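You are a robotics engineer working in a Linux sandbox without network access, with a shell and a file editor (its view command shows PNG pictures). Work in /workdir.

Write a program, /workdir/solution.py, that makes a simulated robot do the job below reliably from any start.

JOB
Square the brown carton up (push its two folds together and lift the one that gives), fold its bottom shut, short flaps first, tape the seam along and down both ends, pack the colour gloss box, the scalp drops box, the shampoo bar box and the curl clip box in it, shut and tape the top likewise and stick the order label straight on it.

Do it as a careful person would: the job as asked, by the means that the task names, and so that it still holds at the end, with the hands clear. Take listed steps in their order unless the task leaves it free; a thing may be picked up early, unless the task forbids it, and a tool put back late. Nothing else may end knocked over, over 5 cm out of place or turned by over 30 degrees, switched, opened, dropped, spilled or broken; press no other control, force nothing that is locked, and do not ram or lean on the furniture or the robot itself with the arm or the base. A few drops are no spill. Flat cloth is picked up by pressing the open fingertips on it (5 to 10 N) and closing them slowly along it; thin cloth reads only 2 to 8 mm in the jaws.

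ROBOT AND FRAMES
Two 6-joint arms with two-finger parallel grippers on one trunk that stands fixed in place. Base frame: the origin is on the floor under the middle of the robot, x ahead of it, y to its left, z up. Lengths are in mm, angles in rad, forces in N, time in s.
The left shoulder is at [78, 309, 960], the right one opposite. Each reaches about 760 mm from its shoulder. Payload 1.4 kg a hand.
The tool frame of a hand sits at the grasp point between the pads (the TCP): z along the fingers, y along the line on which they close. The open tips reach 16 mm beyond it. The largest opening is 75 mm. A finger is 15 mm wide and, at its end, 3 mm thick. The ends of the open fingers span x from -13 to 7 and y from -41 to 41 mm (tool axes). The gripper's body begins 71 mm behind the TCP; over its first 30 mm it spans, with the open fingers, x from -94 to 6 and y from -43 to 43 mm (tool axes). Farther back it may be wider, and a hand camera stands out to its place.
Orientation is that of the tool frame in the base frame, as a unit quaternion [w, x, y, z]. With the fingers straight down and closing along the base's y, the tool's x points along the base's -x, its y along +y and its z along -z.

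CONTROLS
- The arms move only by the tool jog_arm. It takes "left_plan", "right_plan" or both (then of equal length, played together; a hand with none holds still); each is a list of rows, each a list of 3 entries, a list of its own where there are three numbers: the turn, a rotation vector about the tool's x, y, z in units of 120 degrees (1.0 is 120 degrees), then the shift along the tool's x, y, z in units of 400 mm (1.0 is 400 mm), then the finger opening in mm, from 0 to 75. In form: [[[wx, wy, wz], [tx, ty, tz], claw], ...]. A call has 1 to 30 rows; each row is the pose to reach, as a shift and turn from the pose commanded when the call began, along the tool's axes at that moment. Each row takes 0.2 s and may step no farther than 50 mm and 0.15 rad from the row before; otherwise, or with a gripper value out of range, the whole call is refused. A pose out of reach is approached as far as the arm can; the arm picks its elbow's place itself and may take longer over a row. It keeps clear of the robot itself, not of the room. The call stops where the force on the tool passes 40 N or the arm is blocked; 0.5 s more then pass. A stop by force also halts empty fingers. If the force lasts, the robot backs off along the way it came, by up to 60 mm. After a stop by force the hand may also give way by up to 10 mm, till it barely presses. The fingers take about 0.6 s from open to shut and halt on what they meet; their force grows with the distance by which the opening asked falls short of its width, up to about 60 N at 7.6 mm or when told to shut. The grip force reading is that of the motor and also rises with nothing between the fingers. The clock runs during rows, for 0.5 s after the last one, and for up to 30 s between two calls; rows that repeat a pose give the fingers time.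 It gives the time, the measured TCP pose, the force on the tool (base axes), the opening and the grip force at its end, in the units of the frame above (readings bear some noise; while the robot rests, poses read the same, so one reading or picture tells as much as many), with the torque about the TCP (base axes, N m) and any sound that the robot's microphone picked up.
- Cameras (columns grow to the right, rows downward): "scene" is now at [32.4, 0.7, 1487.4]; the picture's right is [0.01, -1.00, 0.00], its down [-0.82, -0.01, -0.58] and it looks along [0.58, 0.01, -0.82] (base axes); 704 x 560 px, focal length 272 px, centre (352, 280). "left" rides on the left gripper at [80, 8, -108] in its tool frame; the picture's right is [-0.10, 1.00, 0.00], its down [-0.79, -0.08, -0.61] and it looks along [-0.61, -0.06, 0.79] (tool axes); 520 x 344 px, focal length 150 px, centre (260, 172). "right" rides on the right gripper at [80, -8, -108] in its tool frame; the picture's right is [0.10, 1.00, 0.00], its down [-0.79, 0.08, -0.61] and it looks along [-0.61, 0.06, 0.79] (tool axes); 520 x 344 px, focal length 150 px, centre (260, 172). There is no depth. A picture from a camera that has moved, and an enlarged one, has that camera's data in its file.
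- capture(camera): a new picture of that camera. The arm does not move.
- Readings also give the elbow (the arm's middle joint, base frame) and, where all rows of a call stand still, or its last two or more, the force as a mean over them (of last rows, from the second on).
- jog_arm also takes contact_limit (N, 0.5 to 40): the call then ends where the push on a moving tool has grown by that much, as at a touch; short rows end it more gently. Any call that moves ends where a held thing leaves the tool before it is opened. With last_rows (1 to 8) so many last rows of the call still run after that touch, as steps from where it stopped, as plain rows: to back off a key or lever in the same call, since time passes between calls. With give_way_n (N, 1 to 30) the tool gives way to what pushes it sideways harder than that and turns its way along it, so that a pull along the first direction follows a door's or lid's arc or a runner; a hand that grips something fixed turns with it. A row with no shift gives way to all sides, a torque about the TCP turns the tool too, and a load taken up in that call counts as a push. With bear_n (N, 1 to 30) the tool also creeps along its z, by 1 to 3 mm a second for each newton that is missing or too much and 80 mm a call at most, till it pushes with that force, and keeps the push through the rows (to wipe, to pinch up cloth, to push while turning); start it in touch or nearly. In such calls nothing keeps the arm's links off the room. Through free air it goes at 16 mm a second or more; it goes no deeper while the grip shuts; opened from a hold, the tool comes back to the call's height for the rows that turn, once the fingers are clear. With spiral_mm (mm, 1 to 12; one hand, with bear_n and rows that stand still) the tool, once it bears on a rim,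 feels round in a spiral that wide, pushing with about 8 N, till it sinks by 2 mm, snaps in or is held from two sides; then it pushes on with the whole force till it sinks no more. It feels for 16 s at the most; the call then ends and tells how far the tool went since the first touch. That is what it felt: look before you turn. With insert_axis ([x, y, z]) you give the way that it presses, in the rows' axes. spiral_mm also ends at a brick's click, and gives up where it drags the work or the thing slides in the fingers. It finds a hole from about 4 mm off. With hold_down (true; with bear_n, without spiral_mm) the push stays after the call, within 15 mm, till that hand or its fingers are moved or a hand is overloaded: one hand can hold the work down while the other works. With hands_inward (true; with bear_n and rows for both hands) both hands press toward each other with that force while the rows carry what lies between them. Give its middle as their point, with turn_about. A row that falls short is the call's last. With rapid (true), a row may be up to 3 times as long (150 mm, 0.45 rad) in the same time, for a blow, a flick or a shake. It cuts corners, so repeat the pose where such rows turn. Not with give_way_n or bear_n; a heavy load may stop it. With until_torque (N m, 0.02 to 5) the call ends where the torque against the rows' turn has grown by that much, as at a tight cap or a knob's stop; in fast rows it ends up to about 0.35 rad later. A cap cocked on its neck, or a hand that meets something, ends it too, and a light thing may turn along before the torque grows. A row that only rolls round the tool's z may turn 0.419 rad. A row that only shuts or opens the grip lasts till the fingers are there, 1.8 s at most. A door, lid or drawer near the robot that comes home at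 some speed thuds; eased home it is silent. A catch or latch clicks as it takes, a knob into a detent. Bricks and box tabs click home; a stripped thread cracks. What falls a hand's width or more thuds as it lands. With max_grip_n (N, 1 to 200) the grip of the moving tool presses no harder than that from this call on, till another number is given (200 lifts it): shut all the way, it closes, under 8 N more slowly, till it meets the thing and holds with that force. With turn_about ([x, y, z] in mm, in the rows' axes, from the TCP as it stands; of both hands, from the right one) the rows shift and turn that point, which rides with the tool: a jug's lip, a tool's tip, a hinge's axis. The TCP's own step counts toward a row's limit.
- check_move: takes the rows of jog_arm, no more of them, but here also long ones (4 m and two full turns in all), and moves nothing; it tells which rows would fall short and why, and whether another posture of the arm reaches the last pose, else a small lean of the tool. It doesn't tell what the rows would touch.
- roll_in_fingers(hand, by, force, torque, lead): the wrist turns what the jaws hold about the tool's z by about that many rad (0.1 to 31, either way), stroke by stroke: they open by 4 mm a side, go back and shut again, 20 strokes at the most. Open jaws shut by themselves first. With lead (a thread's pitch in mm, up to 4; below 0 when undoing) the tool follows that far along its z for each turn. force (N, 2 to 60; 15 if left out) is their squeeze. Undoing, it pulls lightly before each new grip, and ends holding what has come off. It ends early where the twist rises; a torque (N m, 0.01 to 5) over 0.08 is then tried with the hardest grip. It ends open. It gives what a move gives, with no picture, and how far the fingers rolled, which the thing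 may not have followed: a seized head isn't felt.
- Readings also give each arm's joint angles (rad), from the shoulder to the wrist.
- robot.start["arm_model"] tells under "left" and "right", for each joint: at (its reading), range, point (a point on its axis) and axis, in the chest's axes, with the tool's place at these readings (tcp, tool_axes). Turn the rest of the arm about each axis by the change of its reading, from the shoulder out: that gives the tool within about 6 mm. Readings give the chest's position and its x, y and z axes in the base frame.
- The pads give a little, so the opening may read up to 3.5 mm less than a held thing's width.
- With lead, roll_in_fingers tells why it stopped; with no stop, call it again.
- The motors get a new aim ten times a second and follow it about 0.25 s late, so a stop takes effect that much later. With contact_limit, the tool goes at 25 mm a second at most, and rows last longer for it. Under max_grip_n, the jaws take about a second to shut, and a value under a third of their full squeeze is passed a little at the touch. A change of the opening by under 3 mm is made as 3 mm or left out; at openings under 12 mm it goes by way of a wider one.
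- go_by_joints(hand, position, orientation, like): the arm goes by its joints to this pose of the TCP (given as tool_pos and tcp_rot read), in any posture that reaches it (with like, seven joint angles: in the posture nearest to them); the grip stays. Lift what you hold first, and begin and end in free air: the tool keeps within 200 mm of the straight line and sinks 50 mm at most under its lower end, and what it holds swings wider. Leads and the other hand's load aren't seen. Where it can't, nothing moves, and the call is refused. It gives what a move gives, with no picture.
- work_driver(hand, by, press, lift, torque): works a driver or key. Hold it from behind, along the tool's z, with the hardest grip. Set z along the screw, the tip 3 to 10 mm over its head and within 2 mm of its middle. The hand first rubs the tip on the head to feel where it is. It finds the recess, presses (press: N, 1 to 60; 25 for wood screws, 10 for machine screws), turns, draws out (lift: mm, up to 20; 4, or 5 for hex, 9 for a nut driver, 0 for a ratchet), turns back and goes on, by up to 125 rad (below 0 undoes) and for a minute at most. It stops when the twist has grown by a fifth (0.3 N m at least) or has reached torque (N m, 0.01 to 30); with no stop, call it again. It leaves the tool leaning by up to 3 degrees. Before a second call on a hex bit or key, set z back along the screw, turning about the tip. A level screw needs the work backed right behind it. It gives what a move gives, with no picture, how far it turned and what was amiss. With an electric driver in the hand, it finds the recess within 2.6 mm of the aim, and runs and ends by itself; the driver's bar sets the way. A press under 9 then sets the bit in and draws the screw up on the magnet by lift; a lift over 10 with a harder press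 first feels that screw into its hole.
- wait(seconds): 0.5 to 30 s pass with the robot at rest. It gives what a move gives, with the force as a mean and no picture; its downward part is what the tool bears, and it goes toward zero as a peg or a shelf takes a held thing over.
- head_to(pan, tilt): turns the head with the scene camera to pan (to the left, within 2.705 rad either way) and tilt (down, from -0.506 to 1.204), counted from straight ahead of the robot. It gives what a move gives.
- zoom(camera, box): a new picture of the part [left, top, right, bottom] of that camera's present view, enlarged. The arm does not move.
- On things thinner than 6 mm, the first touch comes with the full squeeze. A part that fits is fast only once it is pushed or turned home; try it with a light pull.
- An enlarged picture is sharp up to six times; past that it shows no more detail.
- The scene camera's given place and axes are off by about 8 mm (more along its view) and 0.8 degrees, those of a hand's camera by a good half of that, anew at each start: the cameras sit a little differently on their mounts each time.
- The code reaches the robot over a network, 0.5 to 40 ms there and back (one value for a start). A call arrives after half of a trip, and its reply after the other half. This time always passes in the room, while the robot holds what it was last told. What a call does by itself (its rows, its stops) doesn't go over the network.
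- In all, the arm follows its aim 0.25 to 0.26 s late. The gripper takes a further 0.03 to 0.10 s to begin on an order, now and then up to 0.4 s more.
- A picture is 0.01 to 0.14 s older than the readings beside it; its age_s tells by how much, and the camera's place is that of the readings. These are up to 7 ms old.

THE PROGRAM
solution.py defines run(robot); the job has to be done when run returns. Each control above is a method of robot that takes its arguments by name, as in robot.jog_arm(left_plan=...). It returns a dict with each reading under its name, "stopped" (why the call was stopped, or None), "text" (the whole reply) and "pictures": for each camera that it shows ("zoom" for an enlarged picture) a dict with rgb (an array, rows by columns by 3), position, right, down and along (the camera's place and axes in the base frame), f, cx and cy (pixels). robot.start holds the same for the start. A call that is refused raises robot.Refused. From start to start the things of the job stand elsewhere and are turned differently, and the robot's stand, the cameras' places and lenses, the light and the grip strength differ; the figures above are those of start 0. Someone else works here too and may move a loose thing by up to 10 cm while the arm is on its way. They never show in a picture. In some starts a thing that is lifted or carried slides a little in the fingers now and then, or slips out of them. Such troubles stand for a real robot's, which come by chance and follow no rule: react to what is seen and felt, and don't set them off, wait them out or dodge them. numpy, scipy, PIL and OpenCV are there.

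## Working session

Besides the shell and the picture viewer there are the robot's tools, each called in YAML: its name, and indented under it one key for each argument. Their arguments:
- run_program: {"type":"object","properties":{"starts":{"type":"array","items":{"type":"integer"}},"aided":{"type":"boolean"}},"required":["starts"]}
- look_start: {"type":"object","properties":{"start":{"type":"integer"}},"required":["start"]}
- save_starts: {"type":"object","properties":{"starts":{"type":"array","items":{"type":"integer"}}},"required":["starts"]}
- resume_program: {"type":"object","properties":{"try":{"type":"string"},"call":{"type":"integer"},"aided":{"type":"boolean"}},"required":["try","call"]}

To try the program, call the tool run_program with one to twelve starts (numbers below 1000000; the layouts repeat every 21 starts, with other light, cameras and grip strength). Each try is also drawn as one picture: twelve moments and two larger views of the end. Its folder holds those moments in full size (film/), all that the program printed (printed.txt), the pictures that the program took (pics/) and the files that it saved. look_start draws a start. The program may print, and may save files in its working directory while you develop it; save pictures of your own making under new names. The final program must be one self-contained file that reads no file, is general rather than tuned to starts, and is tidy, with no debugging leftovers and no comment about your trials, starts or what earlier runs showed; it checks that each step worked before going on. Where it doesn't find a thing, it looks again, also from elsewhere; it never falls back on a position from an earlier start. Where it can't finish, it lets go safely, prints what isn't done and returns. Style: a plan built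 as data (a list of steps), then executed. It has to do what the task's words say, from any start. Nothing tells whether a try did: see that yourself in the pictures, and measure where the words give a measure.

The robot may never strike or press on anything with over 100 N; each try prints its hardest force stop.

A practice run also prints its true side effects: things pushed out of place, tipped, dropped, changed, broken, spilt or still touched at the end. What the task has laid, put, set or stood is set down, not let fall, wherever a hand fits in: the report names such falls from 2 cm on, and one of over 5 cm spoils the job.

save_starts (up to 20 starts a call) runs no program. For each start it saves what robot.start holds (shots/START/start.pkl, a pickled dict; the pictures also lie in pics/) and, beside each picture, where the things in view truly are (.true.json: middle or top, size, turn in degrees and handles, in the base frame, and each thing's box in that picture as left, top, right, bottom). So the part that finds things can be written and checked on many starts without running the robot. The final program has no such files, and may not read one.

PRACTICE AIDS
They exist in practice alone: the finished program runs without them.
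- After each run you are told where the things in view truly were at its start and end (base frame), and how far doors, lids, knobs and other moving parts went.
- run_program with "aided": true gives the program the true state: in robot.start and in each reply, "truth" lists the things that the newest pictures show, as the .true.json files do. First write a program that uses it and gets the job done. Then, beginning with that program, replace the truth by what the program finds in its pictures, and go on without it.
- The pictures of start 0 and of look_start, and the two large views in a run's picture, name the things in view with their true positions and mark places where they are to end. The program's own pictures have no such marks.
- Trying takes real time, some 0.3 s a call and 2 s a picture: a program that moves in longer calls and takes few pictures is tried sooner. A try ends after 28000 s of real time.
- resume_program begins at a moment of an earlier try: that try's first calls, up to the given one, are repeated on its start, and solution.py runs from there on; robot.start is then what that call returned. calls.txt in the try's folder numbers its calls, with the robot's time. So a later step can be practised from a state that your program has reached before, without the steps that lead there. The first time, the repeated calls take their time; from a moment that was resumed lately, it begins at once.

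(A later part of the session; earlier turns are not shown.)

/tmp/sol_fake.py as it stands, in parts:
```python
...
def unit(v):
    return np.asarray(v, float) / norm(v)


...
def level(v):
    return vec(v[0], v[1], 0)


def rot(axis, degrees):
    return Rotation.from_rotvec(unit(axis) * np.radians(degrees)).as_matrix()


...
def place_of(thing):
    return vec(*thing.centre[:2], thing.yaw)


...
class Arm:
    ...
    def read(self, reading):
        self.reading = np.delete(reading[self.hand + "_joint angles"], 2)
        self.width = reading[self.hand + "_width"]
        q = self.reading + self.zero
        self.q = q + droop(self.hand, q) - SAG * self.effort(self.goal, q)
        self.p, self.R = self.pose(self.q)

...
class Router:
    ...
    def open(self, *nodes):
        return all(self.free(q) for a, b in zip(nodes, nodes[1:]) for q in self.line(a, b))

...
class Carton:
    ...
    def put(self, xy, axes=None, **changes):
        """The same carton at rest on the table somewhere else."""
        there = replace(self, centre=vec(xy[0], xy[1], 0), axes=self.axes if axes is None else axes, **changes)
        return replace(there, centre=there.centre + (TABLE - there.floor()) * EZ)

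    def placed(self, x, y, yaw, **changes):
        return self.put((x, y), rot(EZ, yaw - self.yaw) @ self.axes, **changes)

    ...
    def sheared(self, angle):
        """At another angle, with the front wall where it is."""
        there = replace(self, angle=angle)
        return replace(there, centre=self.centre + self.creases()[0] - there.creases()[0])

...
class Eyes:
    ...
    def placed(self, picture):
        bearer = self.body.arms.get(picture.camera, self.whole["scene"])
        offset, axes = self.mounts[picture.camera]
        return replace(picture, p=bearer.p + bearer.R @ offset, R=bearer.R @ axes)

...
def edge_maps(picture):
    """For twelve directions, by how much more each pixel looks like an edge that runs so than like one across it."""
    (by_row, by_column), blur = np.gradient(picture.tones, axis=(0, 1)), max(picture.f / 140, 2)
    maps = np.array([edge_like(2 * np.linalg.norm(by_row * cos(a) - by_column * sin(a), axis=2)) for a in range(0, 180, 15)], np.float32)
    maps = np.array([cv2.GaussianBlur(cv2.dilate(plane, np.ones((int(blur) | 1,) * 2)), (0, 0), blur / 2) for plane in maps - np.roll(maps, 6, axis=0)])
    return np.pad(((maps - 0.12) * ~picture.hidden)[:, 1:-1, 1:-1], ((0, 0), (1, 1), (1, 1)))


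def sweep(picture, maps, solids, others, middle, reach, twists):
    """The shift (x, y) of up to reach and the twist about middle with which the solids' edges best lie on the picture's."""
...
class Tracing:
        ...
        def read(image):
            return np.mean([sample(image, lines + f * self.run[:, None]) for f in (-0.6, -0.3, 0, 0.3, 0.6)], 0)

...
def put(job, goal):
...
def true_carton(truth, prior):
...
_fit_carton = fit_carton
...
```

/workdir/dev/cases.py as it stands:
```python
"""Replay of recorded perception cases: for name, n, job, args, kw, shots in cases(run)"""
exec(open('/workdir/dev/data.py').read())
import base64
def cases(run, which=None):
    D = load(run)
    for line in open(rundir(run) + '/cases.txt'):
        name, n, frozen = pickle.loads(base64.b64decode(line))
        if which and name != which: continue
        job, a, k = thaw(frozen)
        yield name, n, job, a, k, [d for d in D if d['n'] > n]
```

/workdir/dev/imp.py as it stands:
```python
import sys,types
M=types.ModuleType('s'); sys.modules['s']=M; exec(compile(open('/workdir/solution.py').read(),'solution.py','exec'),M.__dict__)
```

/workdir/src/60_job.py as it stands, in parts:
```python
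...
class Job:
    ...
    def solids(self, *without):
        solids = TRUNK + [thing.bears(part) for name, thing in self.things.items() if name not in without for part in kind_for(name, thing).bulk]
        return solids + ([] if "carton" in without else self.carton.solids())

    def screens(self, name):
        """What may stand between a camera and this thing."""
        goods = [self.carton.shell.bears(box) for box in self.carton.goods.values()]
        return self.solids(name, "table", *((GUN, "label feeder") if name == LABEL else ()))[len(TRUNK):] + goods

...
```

```bash
cd /workdir; sed -n 1,476p src/20_arms.py
```

```text
# ---------------------------------------------------------------- the arms

SIDE = {"left": 1, "right": -1}
OTHER = {"left": "right", "right": "left"}
DOWN = np.diag([-1.0, 1.0, -1.0])
LOW = vec(-2.583, -1.536, 0.30, -1.536, 0.035, -2.059)
HIGH = vec(3.019, 2.059, 3.054, 1.536, 3.107, 2.059)
STIFFNESS = vec(80, 80, 80, 10, 10, 10)
FRICTION = np.radians([0.42, 1.3, 1.3, 1.4, 1.0, 0.7])
SAG = np.radians([0.04, 0.06, 0.06, 0.5, 0.9, 0.9])
UPPER_ARM, FOREARM, FOREARM_RISE = 264.0, np.hypot(245, 60), np.arctan2(60, 245)
STRETCH = 515.0
TIP = 16.0
OPEN = 75.0


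def shoulder_of(hand):
    return vec(60, 300 * SIDE[hand], 960)


def inverse(hand, p, R):
    """Joint angles for a tool pose, or for the nearest one to which the arm stretches."""
    s = SIDE[hand]
    z = R[:, 2]
    w = p - 166.3 * z - 44 * R[:, 0] - shoulder_of(hand)
    yaw = np.arctan2(w[1], w[0])
    out, across = vec(np.cos(yaw), np.sin(yaw), 0), vec(-np.sin(yaw), np.cos(yaw), 0)
    pitch = np.arctan2(-z[2], z @ out)
    r, h = np.hypot(w[0], w[1]) - 20 - 74 * np.cos(pitch), w[2] + 74 * np.sin(pitch)
    r, h = vec(r, h) * min(1, STRETCH / np.hypot(r, h))
    span = np.hypot(r, h)
    shoulder = np.arctan2(r, h) - np.arccos(np.clip((UPPER_ARM**2 + span**2 - FOREARM**2) / (2 * UPPER_ARM * span), -1, 1))
    fore = FOREARM_RISE - np.arctan2(h - UPPER_ARM * np.cos(shoulder), r - UPPER_ARM * np.sin(shoulder))
    elbow = fore - shoulder + np.pi / 2
    x0 = -np.sin(pitch) * out - np.cos(pitch) * EZ
    roll = np.arctan2(-R[:, 1] @ x0, R[:, 0] @ x0)
    return vec(-s * yaw, shoulder, elbow, pitch - fore, np.pi / 2 + s * np.arcsin(np.clip(z @ across, -1, 1)), -s * roll)


def turn_about(axis, angle):
    R, i, j = np.eye(3), (axis + 1) % 3, (axis + 2) % 3
    R[i, i] = R[j, j] = np.cos(angle)
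    R[j, i] = np.sin(angle)
    R[i, j] = -R[j, i]
    return R


def chain(hand, q):
    """Tool position and axes, and a point on and the direction of each joint's axis."""
    s = SIDE[hand]
    R0 = turn_about(2, -s * q[0])
    R1 = R0 @ turn_about(1, q[1])
    R2 = R1 @ turn_about(1, q[2] - np.pi / 2)
    R3 = R2 @ turn_about(1, q[3])
    R4 = R3 @ turn_about(2, s * (q[4] - np.pi / 2))
    R5 = R4 @ turn_about(0, -s * q[5])
    base = shoulder_of(hand)
    shoulder = base + 20 * R0[:, 0]
    elbow = shoulder + UPPER_ARM * R1[:, 2]
    wrist = elbow + R2 @ vec(245, 0, 60)
    hub = wrist + 74 * R3[:, 0]
    tcp = hub + R5 @ vec(166.3, 0, -44)
    axes = np.array([-s * EZ, R0[:, 1], R0[:, 1], R0[:, 1], s * R3[:, 2], -s * R4[:, 0]])
    return tcp, np.column_stack([-R5[:, 2], R5[:, 1], R5[:, 0]]), np.array([base, shoulder, elbow, wrist, hub, hub]), axes


def jacobian(hand, q):
    tcp, _, points, axes = chain(hand, q)
    return np.vstack([np.cross(axes, tcp - points).T / 1000, axes.T])


def droop(hand, q):
    """How far the gears, behind the readings, give way to the arm's own weight."""
    tcp, R, points, axes = chain(hand, q)
    centres = [*(points[1:4] + points[2:5]) / 2, tcp + R @ vec(-40, 0, -110)]
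    torque = np.zeros(6)
    for centre, weight, joints in zip(centres, (12.8, 9.8, 4.4, 7.4), (2, 3, 4, 6)):
        torque[:joints] += (axes * np.cross((centre - points) / 1000, -weight * EZ)).sum(1)[:joints]
    return SAG * torque


@dataclass
class Way:
    """A waypoint: TCP position, tool axes, opening, and the force and torque to exert there. None keeps the last."""
    p: np.ndarray = None
    R: np.ndarray = None
    grip: float = None
    force: np.ndarray = None
    torque: np.ndarray = None

    def after(self, last):
        return replace(last, **{k: v for k, v in vars(self).items() if v is not None})

    def toward(self, other, f):
        R = self.R @ Rotation.from_rotvec(rotvec(self.R.T @ other.R) * f).as_matrix()
        return Way(self.p + f * (other.p - self.p), R, other.grip,
                   self.force + f * (other.force - self.force), self.torque + f * (other.torque - self.torque))

    def moved(self, shift, force=None):
        return replace(self, p=self.p + shift, force=self.force if force is None else force)

    @property
    def tip(self):
        return self.p + TIP * self.R[:, 2]


def tip_at(point, R, grip=0.0, force=ZERO):
    return Way(point - TIP * R[:, 2], R, grip, force, np.cross(TIP * R[:, 2], force) / 1000)


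def touching(point, way, R, push=0.0):
    """The shut fingertips' foremost corner on a face, pushing this way into it; a push under 0 is a gap of so many mm."""
    corner = vec(-2.5, 0, 0) + vec(6.5, 3, 0) * np.clip(5 * way @ R, -1, 1)
    return tip_at(point - R @ corner - max(-push, 0) * way, R, force=max(push, 0) * way)


@dataclass
class Load:
    """What a hand holds, in tool axes: its weight, its centre of mass and spheres that wrap it."""
    weight: float = 0.0
    centre: np.ndarray = field(default_factory=lambda: ZERO)
    spheres: np.ndarray = field(default_factory=lambda: np.empty((0, 4)))


@lru_cache(maxsize=None)
def hand_spheres(hand, grip):
    """Spheres that wrap the fingers (from the tips on), the gripper and its camera, in tool axes."""
    finger = [(-3, 2, 11, 6), (-3, 3, 0, 8), (-5, 5, -15, 10), (-6, 7, -34, 12), (-24, 7, -38, 11), (-8, 11, -56, 15), (-34, 11, -58, 15), (-60, 9, -63, 12)]
    fingers = [(x, s * (grip / 2 + y), z, r) for x, y, z, r in finger for s in (1, -1)]
    body = [(x, y, -88, 22) for x in (-76, -44, -12) for y in (-26, 0, 26)]
    motor = [(-44, 0, -125, 36), (-44, 0, -166, 40)]
    camera = [(80, 8 * SIDE[hand], -108, 20), (52, 4 * SIDE[hand], -112, 14), (22, 0, -112, 16)]
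    return np.array(fingers + body + motor + camera, float)


class Arm:
    """One arm's true state, and what its soft joints must be told to get where they should be.

    Apart from what they sag, its true joint angles lie by zero off their readings, and the whole arm by shift off its drawing.
    """

    def __init__(self, hand, reading):
        self.hand, self.zero, self.shift = hand, np.zeros(6), ZERO
        self.sense = np.zeros(6, int)
        self.load = Load()
        self.goal = Way(None, DOWN, OPEN, ZERO, ZERO)
        self.read(reading)
        self.command = self.reading.copy()
        self.relax()

    def relax(self):
        """Aim at where the tool is, with no push, and forget what was learnt about friction."""
        self.goal = Way(self.p, self.R, self.goal.grip, ZERO, ZERO)
        self.band = np.array([-FRICTION, FRICTION])

    def read(self, reading):
        self.reading = np.delete(reading[self.hand + "_joint angles"], 2)
        self.width = reading[self.hand + "_width"]
        q = self.reading + self.zero
        self.q = q + droop(self.hand, q) - SAG * self.effort(self.goal, q)
        self.p, self.R = self.pose(self.q)

    def pose(self, q):
        p, R = chain(self.hand, q)[:2]
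        return p + self.shift, R

    def solve(self, way):
        return inverse(self.hand, way.p - self.shift, way.R)

    def margin(self, way):
        """How far the joint nearest to a limit is from it at this waypoint; 50 mm short of full stretch count as a radian."""
        q = self.solve(way)
        span = (UPPER_ARM + FOREARM) * np.cos((q[2] - FOREARM_RISE) / 2)
        return float(min((q - self.zero - LOW).min(), (HIGH + self.zero - q).min(), (STRETCH - 0.5 - span) / 50))

    @property
    def tip(self):
        return self.p + TIP * self.R[:, 2]

    @property
    def tool(self):
        return Solid(self.p, self.R, ZERO)

    def spheres(self, q, grip, loaded=True):
        tcp, R, (_, shoulder, elbow, wrist, hub, _), axes = chain(self.hand, q)
        local = np.vstack([hand_spheres(self.hand, round(grip)), (self.load if loaded else Load()).spheres])
        motor = [(*(wrist + f * (hub - wrist) + 65 * SIDE[self.hand] * axes[4]), 45) for f in (1.15, 0.55)]
        forearm = [(*(wrist + f * (elbow - wrist)), r) for f, r in ((0, 54), (0.25, 46), (0.5, 48), (0.75, 58), (1, 58))]
        upper_arm = [(*(elbow + f * (shoulder - elbow)), 55) for f in (0.25, 0.5)]
        return np.vstack([np.column_stack([tcp + local[:, :3] @ R.T, local[:, 3]]), motor, forearm, upper_arm]) + np.r_[self.shift, 0]

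    def spheres_at(self, way):
        return self.spheres(self.solve(way), way.grip)

    def effort(self, way, q):
        """The joints' torques that bear the load and exert the force wanted."""
        up = self.load.weight * EZ
        return jacobian(self.hand, q).T @ np.r_[way.force + up, way.torque + np.cross(way.R @ self.load.centre / 1000, up)]

    def lead(self, way, q):
        """By how much a command must differ from the true joint angles, were there no friction."""
        return self.effort(way, q) * (1 / STIFFNESS + SAG) - droop(self.hand, q) - self.zero

    def commands(self, ways):
        """Joint commands that lead the waypoints by what friction and force take."""
        at, out = self.q.copy(), []
        for way in ways:
            q = self.solve(way)
            moves = np.abs(q - at) > 0.0015
            self.sense = np.where(moves, np.sign(q - at), self.sense).astype(int)
            at = np.where(moves, q, at)
            friction = np.where(self.sense > 0, self.band[1], np.where(self.sense < 0, self.band[0], 0))
            out.append(np.clip(at + friction + self.lead(way, q), LOW + 0.015, HIGH - 0.015))
        return out

    def learn(self, before):
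        """After a move through free air: take the lag of each joint that slid as its friction."""
        lag = self.command - self.q - self.lead(self.goal, self.q)
        short = (self.solve(self.goal) - self.q) * self.sense > 0
        for j, sense in enumerate(self.sense):
            if sense and (short[j] or abs(self.q[j] - before[j]) > 0.003):
                self.band[int(sense > 0), j] = sense * np.clip(sense * lag[j], 0, 2.2 * FRICTION[j])

    def miss(self):
        return norm(self.p - self.goal.p), np.degrees(norm(rotvec(self.R.T @ self.goal.R)))


def apart(a, b):
    """The gap between two sets of spheres."""
    return float((np.linalg.norm(a[:, None, :3] - b[None, :, :3], axis=2) - a[:, None, 3] - b[None, :, 3]).min())


class Router:
    """Finds a way through free air for one arm, in joint space."""
    STRIDE = 0.06
    ROOM = vec(0.15, 0.15, 0.45, 0.12, 0.25, 0.12)

    def __init__(self, arm, goal, solids, other=None):
        self.arm, self.solids, self.other = arm, solids, other
        self.clear = 28.0
        self.grips = {arm.goal.grip, goal.grip}
        self.start, self.end = arm.solve(arm.goal), arm.solve(goal)
        self.ends = [(s[:, :3], self.gaps(s)) for s in map(self.spheres, (self.start, self.end))]

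    def spheres(self, q):
        return np.vstack([self.arm.spheres(q, grip) for grip in self.grips])

    def gaps(self, spheres):
        gap = gaps(spheres, self.solids)
        if self.other is not None:
            between = np.linalg.norm(spheres[:, None, :3] - self.other[None, :, :3], axis=2) - self.other[None, :, 3]
            gap = np.minimum(gap, between.min(1) - spheres[:, 3] - 15)
        return gap

    def free(self, q):
        """Clear of everything; near either end of the way, by as little as the end itself is."""
        spheres = self.spheres(q)
        need = np.min([gap - 4 + 0.15 * np.linalg.norm(spheres[:, :3] - at, axis=1) for at, gap in self.ends], 0)
        return bool((self.gaps(spheres) >= np.minimum(need, self.clear)).all())

    def within(self, q):
        """Well off the joints' limits and off full stretch."""
        return np.clip(q, LOW + self.arm.zero + self.ROOM, HIGH + self.arm.zero - self.ROOM * vec(1, 1, 0.3, 1, 1, 1))

    def line(self, a, b):
        n = int(np.abs(b - a).max() / self.STRIDE) + 1
        return [a + (b - a) * k / n for k in range(1, n + 1)]

    def open(self, *nodes):
        return all(self.free(q) for a, b in zip(nodes, nodes[1:]) for q in self.line(a, b))

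    def retreats(self, q):
        """Postures that lie a clear stretch up or back from this one."""
        p, R = self.arm.pose(q)
        shifts = [d * r for r in (50, 110, 180) for d in (EZ, -R[:, 2], unit(EZ - R[:, 2]))]
        postures = (self.within(self.arm.solve(Way(p + shift, R))) for shift in shifts)
        return [q] + [r for r in postures if self.open(q, r)]

    def nodes(self):
        if self.open(self.start, self.end):
            return [self.start, self.end]
        firsts, lasts = self.retreats(self.start), self.retreats(self.end)

        def length(vias):
            return np.abs(np.diff([self.start, *vias, self.end], axis=0)).max(1).sum()

        for vias in sorted(product(firsts, lasts), key=length)[:40]:
            if self.open(*vias):
                return [self.start, *vias, self.end]
        rng = np.random.default_rng(0)
        for spread in np.linspace(0.2, 1.0, 250):
            a, b = firsts[rng.integers(len(firsts))], lasts[rng.integers(len(lasts))]
            via = self.within(a + rng.random() * (b - a) + spread * rng.normal(size=6) * vec(0.7, 0.6, 0.6, 0.8, 0.6, 0.4))
            if self.free(via) and self.open(a, via, b):
                return [self.start, a, via, b, self.end]
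        return None

    def path(self):
        nodes = self.nodes()
        if nodes is None:
            self.clear = 10.0
            nodes = self.nodes()
        return nodes and [q for a, b in zip(nodes, nodes[1:]) if norm(b - a) > 1e-6 for q in self.line(a, b)] + [self.end]


class Body:
    """Moves the two arms."""

    def __init__(self, robot):
        self.robot = robot
        self.last = robot.start
        self.arms = {hand: Arm(hand, self.last) for hand in SIDE}
        self.left, self.right = self.arms["left"], self.arms["right"]

    def take(self, reply):
        self.last = reply
        for arm in self.arms.values():
            arm.read(reply)
        return reply

    def spheres(self):
        return np.vstack([arm.spheres(arm.q, arm.width, loaded=False) for arm in self.arms.values()])

    def wait(self, seconds):
        self.take(self.robot.wait(seconds=seconds))

    def play(self, rows, **options):
        """Send joint commands with openings, cut up to suit the limits of a row and of a call."""
        def told(h, q):
            return chain(h, q)[:2]

        poses = {h: [told(h, self.arms[h].command) + (None, self.arms[h].command)] for h in rows}
        for row in zip(*rows.values()):
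            parts = 1
            for h, (q, _) in zip(rows, row):
                (p, R), (p0, R0) = told(h, q), poses[h][-1][:2]
                parts = max(parts, int(norm(p - p0) / 46) + 1, int(norm(rotvec(R0.T @ R)) / 0.14) + 1)
            for h, (q, grip) in zip(rows, row):
                poses[h] += [told(h, part) + (grip, part) for part in np.linspace(poses[h][-1][3], q, parts + 1)[1:]]
        done, total = 0, len(poses[next(iter(rows))]) - 1
        while done < total:
            end = done + 1
            while end < min(done + 30, total) and all(np.trace(ps[done][1].T @ ps[end + 1][1]) > -0.5 for ps in poses.values()):
                end += 1
            plans = {}
            for h, ps in poses.items():
                p0, R0 = ps[done][:2]
                plans[h + "_plan"] = [[(rotvec(R0.T @ R) / np.radians(120)).tolist(), (R0.T @ (p - p0) / 400).tolist(), float(grip)]
                                      for p, R, grip, _ in ps[done + 1:end + 1]]
            reply = self.take(self.robot.jog_arm(**plans, **options))
            cut_short = reply["stopped"] or "out of reach" in reply["text"]
            for h, ps in poses.items():
                self.arms[h].command = self.arms[h].reading.copy() if cut_short else ps[end][3]
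            if cut_short:
                raise Failed("a hand has run into something or lost its hold") if reply["stopped"] else Crowded("the arms are in each other's way")
            done = end

    def move(self, left=None, right=None, step=35, turn=7, hold=0, exact=0, **options):
        """Straight from waypoint to waypoint, by at most step and turn a row; with exact, set right at the end so many times."""
        paths = {}
        for h, ways in (("left", left), ("right", right)):
            if ways is not None:
                paths[h] = [self.arms[h].goal]
                for way in ways if isinstance(ways, list) else [ways]:
                    paths[h].append(way.after(paths[h][-1]))
        fine = {h: [] for h in paths}
        for i in range(1, max(map(len, paths.values()))):
            legs = {h: (path[min(i - 1, len(path) - 1)], path[min(i, len(path) - 1)]) for h, path in paths.items()}
            n = max(int(max(norm(b.p - a.p) / step, np.degrees(norm(rotvec(a.R.T @ b.R))) / turn, norm(b.force - a.force) / 3) - 1e-6) + 1
                    for a, b in legs.values())
            for h, (a, b) in legs.items():
                fine[h] += [a.toward(b, k / n) for k in range(1, n + 1)]
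        for _ in range(exact + 1):
            before, rows = {h: self.arms[h].q.copy() for h in fine}, {}
            for h, ways in fine.items():
                ways = ways + ways[-1:] * max(hold, 2 if exact else 0)
                rows[h] = list(zip(self.arms[h].commands(ways), (way.grip for way in ways)))
                self.arms[h].goal = ways[-1]
            self.play(rows, **options)
            for h in fine:
                if exact and self.arms[h].miss()[0] < 20 and self.arms[h].margin(self.arms[h].goal) > 0.02:
                    self.arms[h].learn(before[h])
            if all(off < 1.5 and turned < 0.7 for off, turned in (self.arms[h].miss() for h in fine)):
                break
            fine = {h: ways[-1:] for h, ways in fine.items()}

    def back_off(self, hand, solids):
        """Up and back from the work, whichever way keeps the hand clearest of it and of the other arm."""
        arm, other = self.arms[hand], self.arms[OTHER[hand]]
        beside = other.spheres_at(other.goal)

        def room(shift):
            ways = [arm.goal.moved(f * shift) for f in (0.15, 0.3, 0.5, 0.75, 1)]
            return sum(np.minimum(gaps(arm.spheres_at(way), solids), 10).sum() + min(apart(arm.spheres_at(way), beside), 45)
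                       + 200 * min(arm.margin(way) - 0.05, 0) for way in ways) + shift[2] / 10

        if gaps(arm.spheres_at(arm.goal), solids).min() < 20 or apart(arm.spheres_at(arm.goal), beside) < 40:
            ways = [way for way in map(unit, grid((-2, 3, 1), (-2, 3, 1), (1, 4, 2))) if way @ arm.R[:, 2] < 0]
            self.move(**{hand: arm.goal.moved(max((70 * way for way in ways), key=room))}, step=12)

    def follow(self, paths, goals, exact):
        """Along paths in joint space, all ending together."""
        n = max(len(path) for path in paths.values()) * 2 // 3 + 1
        ways = {}
        for h, path in paths.items():
            ways[h] = [Way(*self.arms[h].pose(path[int(np.ceil(len(path) * k / n)) - 1]), goals[h].grip if 3 * k > n else None, ZERO, ZERO)
                       for k in range(1, n)] + [goals[h]]
        self.move(**ways, step=46, turn=8)
        for h in paths:
            self.remind(h)
        if any(self.arms[h].miss()[0] > 45 for h in paths):
            raise Failed("an arm was held up on its way")
        if exact:
            self.move(**{h: Way() for h in paths}, exact=exact)

    def remind(self, hand):
        """Give the arm its command as a whole, since rows only tell it how far to go on."""
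        q = self.arms[hand].command
        p, R = chain(hand, q)[:2]
        with suppress(self.robot.Refused):
            self.take(self.robot.go_by_joints(hand=hand, position=p.tolist(), like=np.insert(q, 2, 0).tolist(),
                                              orientation=np.roll(Rotation.from_matrix(R).as_quat(), 1).tolist()))

    def halt(self, hand):
        """Stay where the hand is, and stop pushing."""
        arm = self.arms[hand]
        arm.command = arm.reading.copy()
        self.remind(hand)
        arm.relax()

    def routes(self, solids, goals):
        """The legs that take the hands to their goals, each a path for one hand or, where they stay well apart, for both."""
        if len(goals) == 2:
            paths = {h: Router(self.arms[h], goals[h], solids).path() for h in goals}
            if all(paths.values()) and all(apart(*(self.arms[h].spheres(path[int(f * (len(path) - 1))], goals[h].grip) for h, path in paths.items())) > 70
                                           for f in np.linspace(0, 1, 25)):
                return [paths]
        for order in (list(goals), list(goals)[::-1])[:len(goals)]:
            there, legs = {h: arm.spheres_at(arm.goal) for h, arm in self.arms.items()}, []
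            for h in order:
                legs.append({h: Router(self.arms[h], goals[h], solids, there[OTHER[h]]).path()})
                there[h] = self.arms[h].spheres_at(goals[h])
            if all(path for leg in legs for path in leg.values()):
                return legs
        raise Crowded("no free way for the arm")

    def travel(self, solids, exact=0, **goals):
        """Through free air, round the solids and round each other; hands that are hemmed in back off first."""
        goals = {h: way.after(replace(self.arms[h].goal, force=ZERO, torque=ZERO)) for h, way in goals.items()}
        for last_try in (False, False, True):
            try:
                for paths in self.routes(solids, goals):
                    self.follow(paths, goals, exact)
                return
            except Crowded:
                if last_try:
                    raise
            for hand in goals:
                self.halt(hand)
            for hand in goals:
                with suppress(Crowded):
                    self.back_off(hand, solids)

    def eases(self, hand, stations, snug=False):
        """How comfortably the arm takes these waypoints, each among its solids: 1 with room to spare, 0 at a limit or in touch.

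        The fingertips may touch, and the rest of the fingers needs less room than the hand; in a snug place, hardly any.
        """
        arm = self.arms[hand]
        for way, _ in stations:
            yield arm.margin(way) / 0.3
        for way, solids in stations:
            gap = gaps(arm.spheres(arm.solve(way), way.grip, loaded=False), solids)
            yield min(gap[6:16].min() / 12 + 0.8 * snug, gap[16:].min() / 25)
```

```bash
cd /workdir; cat dev/data.py | head -60; cat /tmp/all.txt; for d in runs/089_start* runs/090_start*; do echo $d $(grep -A3 '^  lift #' $d/out.txt | grep -A2 'lift #[0-9]* t=[0-9.]* r' | grep 'TRUE' | head -3 | sed 's/.*ang=\([0-9.-]*\).*up=\(\[.*\]\).*/\1 \2/' | tr '\n' ' ') ; done | cut -c1-200
```

```text
exec(open('/workdir/dev/imp.py').read())
from s import *
import json,glob,time,pickle,os,sys
from PIL import Image
def rundir(run): return f"/workdir/runs/{run}" if os.path.isdir(f"/workdir/runs/{run}") else glob.glob(f"/workdir/runs/{run}*")[0]
def load(run):
    d=rundir(run)
    rows=[json.loads(l) for l in open(d+'/truth.jsonl')]
    fs=sorted(glob.glob(d+'/pics/*.png'),key=lambda f:int(os.path.basename(f).split('_')[0])); fs=[f for f in fs if not os.path.basename(f).startswith('000')]
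    out=[]; k=len(fs)-1
    for r in rows[::-1]:
        want='zoom' if r['call']=='zoom' else r['args']['camera']
        while not fs[k].endswith(want+'.png'): k-=1
        f=fs[k]; k-=1
        j=json.load(open(f[:-4]+'.json')); j['rgb']=np.array(Image.open(f).convert('RGB'))
        out.append(dict(name=os.path.basename(f)[:-4],cam=r['args']['camera'],shot=j,read=r['read'],truth=r['truth'],n=r['n'],call=r['call']))
    return out[::-1]
class Still:
    def __init__(s,start): s.start=start
def start_of(run):
    d=rundir(run); P={}
    for c in ('scene','left','right'):
        j=json.load(open(f'{d}/pics/000_{c}.json')); j['rgb']=np.array(Image.open(f'{d}/pics/000_{c}.png').convert('RGB')); P[c]=j
    return P
def restore(run,step='cal'):
    import base64
    n,s=open(rundir(run)+f'/state_{step}.txt').read().split()
    return thaw(pickle.loads(base64.b64decode(s))[2])
def placed(job,d):
    job.body.take(scalars(d['read'])); p=job.eyes.placed(Picture.given(d['cam'],d['shot'])); return replace(p,hidden=p.covered(job.body.spheres()))
def draw(im,pic,solids,col=(255,0,0),k=1):
    for s in solids:
        c=s.corners()
        if pic.depth(c).min()<20: continue
        u=(pic.pixels(c)+.5)*k-.5
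        for bit in (1,2,4):
            for i in range(8):
                if not i&bit: cv2.line(im,tuple((u[i]*16).astype(int).tolist()),tuple((u[i|bit]*16).astype(int).tolist()),col,1,cv2.LINE_AA,4)
    return im
def sheet(ims,cols,name='a',w=None):
    w=w or 1500//cols; ims=[cv2.resize(i,(w,int(w*i.shape[0]/i.shape[1])),interpolation=cv2.INTER_AREA) for i in ims]; h=max(i.shape[0] for i in ims)
    W=np.zeros((h*((len(ims)+cols-1)//cols),w*cols,3),np.uint8)
    for k,i in enumerate(ims): W[k//cols*h:k//cols*h+i.shape[0],k%cols*w:(k%cols+1)*w]=i
    Image.fromarray(W).save(f'/workdir/v/{name}.png')
def scalars(r): return {k:(v[0] if len(v)==1 else v) for k,v in r.items()}
RUNS=['060_start0','061_start1','060_start2']+[f'061_start{k}' for k in range(3,14)]+['060_start20']

def traced(pic,solids,k=2,box=None,col=(0,255,255)):
    im=cv2.resize(pic.rgb,None,fx=k,fy=k,interpolation=cv2.INTER_CUBIC); t=Tracing(pic,solids,[],None,3)
    for a,r in zip(t.at,t.run): cv2.line(im,tuple((((a-r/4+.5)*k-.5)*16).astype(int).tolist()),tuple((((a+r/4+.5)*k-.5)*16).astype(int).tolist()),col,1,cv2.LINE_AA,4)
    if box and len(t.at):
        c=(t.at.min(0)+t.at.max(0))/2*k; h=np.ptp(t.at,axis=0).max()*k*.6+6
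        im=cv2.getRectSubPix(im,(int(2*h),int(2*h)),tuple(c.tolist()))
    return im
1 failed in stand 1 carries 2 warn == square done #47 t=99.6 cpu=9.1 solution.Failed: an arm was held up on its way
0 9 carries 0 warn == gunback done #802 t=1647.6 cpu=0.3
2 8 carries 5 warn == gunback done #746 t=1566.6 cpu=0.3
3 8 carries 4 warn == gunback done #749 t=1554.7 cpu=0.3
4 8 carries 2 warn == gunback done #768 t=1624.0 cpu=0.3
runs/089_start21
runs/089_start22 2.0 [0. 0.1] 2.0 [0. 0.1]
runs/089_start23 2.0 [-21.9 5.4] 20.7 [-2.9 -0.2]
runs/089_start24 2.0 [-19.6 3.6] 2.0 [0. 0.1] 20.6 [-3.1 0.8]
runs/089_start25 2.0 [0. 0.1] 21.9 [-0. 0.]
runs/089_start26 19.3 [-3.3 0.8]
runs/089_start27 17.7 [-3.7 1.2]
runs/089_start28
runs/089_start29 20.9 [-1.8 0.2]
runs/089_start30 19.8 [-2.9 0.9]
runs/089_start31 19.6 [-3.6 0.9]
runs/089_start32
runs/090_start33 2.0 [-21. 4.9]
runs/090_start34 20.5 [-3.2 1. ]
runs/090_start35 18.8 [-3.9 1.2]
runs/090_start36 21.4 [-0.3 0.2]
runs/090_start37 20.1 [-2.4 0.5]
runs/090_start38 23.6 [-0. -0.]
runs/090_start39 19.9 [-2. 0.5]
runs/090_start40 21.7 [-1.4 0.4]
runs/090_start41 21.2 [-0.5 0.2]
runs/090_start42
runs/090_start43 20.4 [-2.2 0.5]
runs/090_start44 20.6 [-1.8 0.5]
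```

```bash
cd /workdir; tail -30 /tmp/fake/1/out.txt | cut -c1-220; cat > /tmp/t1.py <<'E'
exec(open('/workdir/dev/cases.py').read())
import s as S
S.log=lambda *a:None
for run in ['089_start22','089_start23','089_start24','089_start25','089_start26','089_start27','089_start29','089_start30','089_start31','090_start33','090_start34','090_start35','090_start37','090_start39','090_start43']:
    try:
      for name,n,job,a,k,shots in cases(run,'measure'):
        if k.get('shear')!=6: continue
        d=shots[0]; pic=placed(job,d); start=a[0]
        along=unit(level(start.along))
        out=[]
        for angle,tilt in ((22,0),(20,3),(2,0),(2,20)):
            g=start.sheared(angle); g=g.put(g.centre,rot(along,-tilt)@g.axes)
            maps=edge_maps(pic)
            sh=sweep(pic,maps,g.solids(),job.screens('carton'),g.centre,30,range(-8,9,4))
            r=[S._fit_carton(job,x,pic,(),6) for x in (g,g.placed(*place_of(g)+sh))]
            c,sc=max(r,key=lambda p:p[1]); out.append(f"{c.angle:.0f}:{sc:.2f}")
        c,err,T=true_carton(d['truth'],start)
        print(run,n,round(c.angle),out,flush=True)
    except Exception as e: print(run,repr(e))
E
cat dev/imp.py; python3 /tmp/t1.py
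```

```text
lay [ 404.7 -142.5  113.7] -> [ 414.7 -112.5   75. ] 0.81
aim 1.0 [('l', 1.0, [0.0, 0.0, -1.0], [-1.0, 0.0, 0.0]), ('r', 1.0, [0.0, 0.0, -1.0], [-1.0, 0.0, 0.0])]
  press #23 t=40.1 l tip=[356.  -37.2 749.1] e=[ 0. -0.  0.] re=[-0. -0.  0.] w=0.0
  press #23 t=40.1 r tip=[ 448.5 -247.8  749.1] e=[0. 0. 0.] re=[ 0. -0. -0.] w=0.0
  slid #24 t=44.4 l tip=[442.   -1.4 749.1] e=[ 0. -0.  0.] re=[-0. -0.  0.] w=0.0
  slid #24 t=44.4 r tip=[ 382.5 -223.6  749.1] e=[0. 0. 0.] re=[ 0. -0. -0.] w=0.0
  table #32 t=59.6 l tip=[305.3 -10.7 740. ] e=[-0.  0. -0.] re=[ 0.  0. -0.] w=0.0
  press #38 t=67.0 l tip=[320.8 -14.9 743. ] e=[-0. -0. -0.] re=[-0.  0. -0.] w=0.0
  touch #41 t=72.9 r tip=[ 366.9 -290.8  731.5] e=[-2.  -7.3 -2.5] re=[-0.  0.  0.] w=0.0
  lift #42 t=77.6 r tip=[ 369.6 -280.8  788. ] e=[-2.  -7.3 -2.5] re=[ 0.  0. -0.] w=0.0
  over #44 t=86.6 r tip=[426.4 -68.6 815. ] e=[-0. -0. -0.] re=[-0.  0.  0.] w=0.0
== square done #47 t=99.6 cpu=9.1
hold left (-25, 50, 1) [ 418.3 -150.   105. ] 0.23
  no route left [(16, 6), (0, 19)] 2 1 [1.16, 0.38, 2.5, -0.41, 1.83, -0.64] [0.91, 0.48, 3.01, -1.75, 1.33, -1.41]
  !! reach  left -0.22
  ??  #49 l e=[-10.6  13.8 -53.4] p=[279.9  32.6 841.8] q=[0.91, 0.48, 3.01, -1.52, 1.33, -1.41] dq=[  0.    0.    0.  -13.1  -0.    0. ] cmd=[-0.4  1.3  1.3  0.9 -1.  -0.7] apart=380 trunk=-7
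                        ~~~~^^^^^^^^^^^^
  File "solution.py", line 1966, in stand_up
    job.travel(exact=1, **{hand: round_it.moved(58 * start.flap(*key).axes[:, 2])})
    ~~~~~~~~~~^^^^^^^^^^^^^^^^^^^^^^^^^^^^^^^^^^^^^^^^^^^^^^^^^^^^^^^^^^^^^^^^^^^^^
  File "solution.py", line 1288, in travel
    self.body.travel([*self.solids(), *shun], exact, **{**away, **goals})
    ~~~~~~~~~~~~~~~~^^^^^^^^^^^^^^^^^^^^^^^^^^^^^^^^^^^^^^^^^^^^^^^^^^^^^
  File "solution.py", line 644, in travel
    self.follow(paths, goals, exact)
    ~~~~~~~~~~~^^^^^^^^^^^^^^^^^^^^^
  File "solution.py", line 603, in follow
    raise Failed("an arm was held up on its way")
solution.Failed: an arm was held up on its way

import sys,types
M=types.ModuleType('s'); sys.modules['s']=M; exec(compile(open('/workdir/solution.py').read(),'solution.py','exec'),M.__dict__)
089_start22 292 2 ['3:0.52', '-1:0.45', '2:0.51', '-3:0.21']
089_start22 342 2 ['2:0.54', '-1:0.46', '2:0.54', '11:0.22']
089_start23 284 2 ['11:0.25', '12:0.26', '10:0.25', '6:0.43']
089_start23 340 21 ['21:0.38', '20:0.47', '21:0.37', '13:0.25']
089_start24 288 2 ['25:0.19', '15:0.23', '4:0.24', '4:0.44']
089_start24 343 2 ['5:0.44', '4:0.39', '2:0.44', '5:0.18']
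089_start24 381 21 ['19:0.32', '21:0.45', '3:0.23', '1:0.23']
089_start25 203 2 ['4:0.47', '15:0.31', '2:0.47', '-13:0.24']
089_start25 308 22 ['21:0.46', '20:0.36', '21:0.46', '2:0.22']
089_start26 246 19 ['21:0.33', '20:0.47', '2:0.24', '3:0.24']
089_start27 284 18 ['20:0.35', '18:0.48', '20:0.35', '2:0.26']
089_start29 195 21 ['24:0.38', '19:0.43', '21:0.37', '3:0.23']
089_start30 295 20 ['20:0.42', '19:0.50', '3:0.27', '12:0.25']
089_start31 227 20 ['21:0.34', '20:0.46', '20:0.30', '-2:0.25']
090_start33 175 2 ['11:0.24', '22:0.24', '9:0.24', '5:0.45']
090_start34 265 20 ['20:0.42', '19:0.44', '11:0.32', '5:0.17']
090_start35 270 19 ['17:0.35', '20:0.49', '7:0.22', '-3:0.24']
090_start37 260 20 ['21:0.40', '15:0.38', '21:0.40', '1:0.27']
090_start39 172 20 ['23:0.39', '18:0.43', '23:0.40', '-0:0.22']
090_start43 173 20 ['20:0.47', '20:0.59', '20:0.47', '-1:0.28']
```

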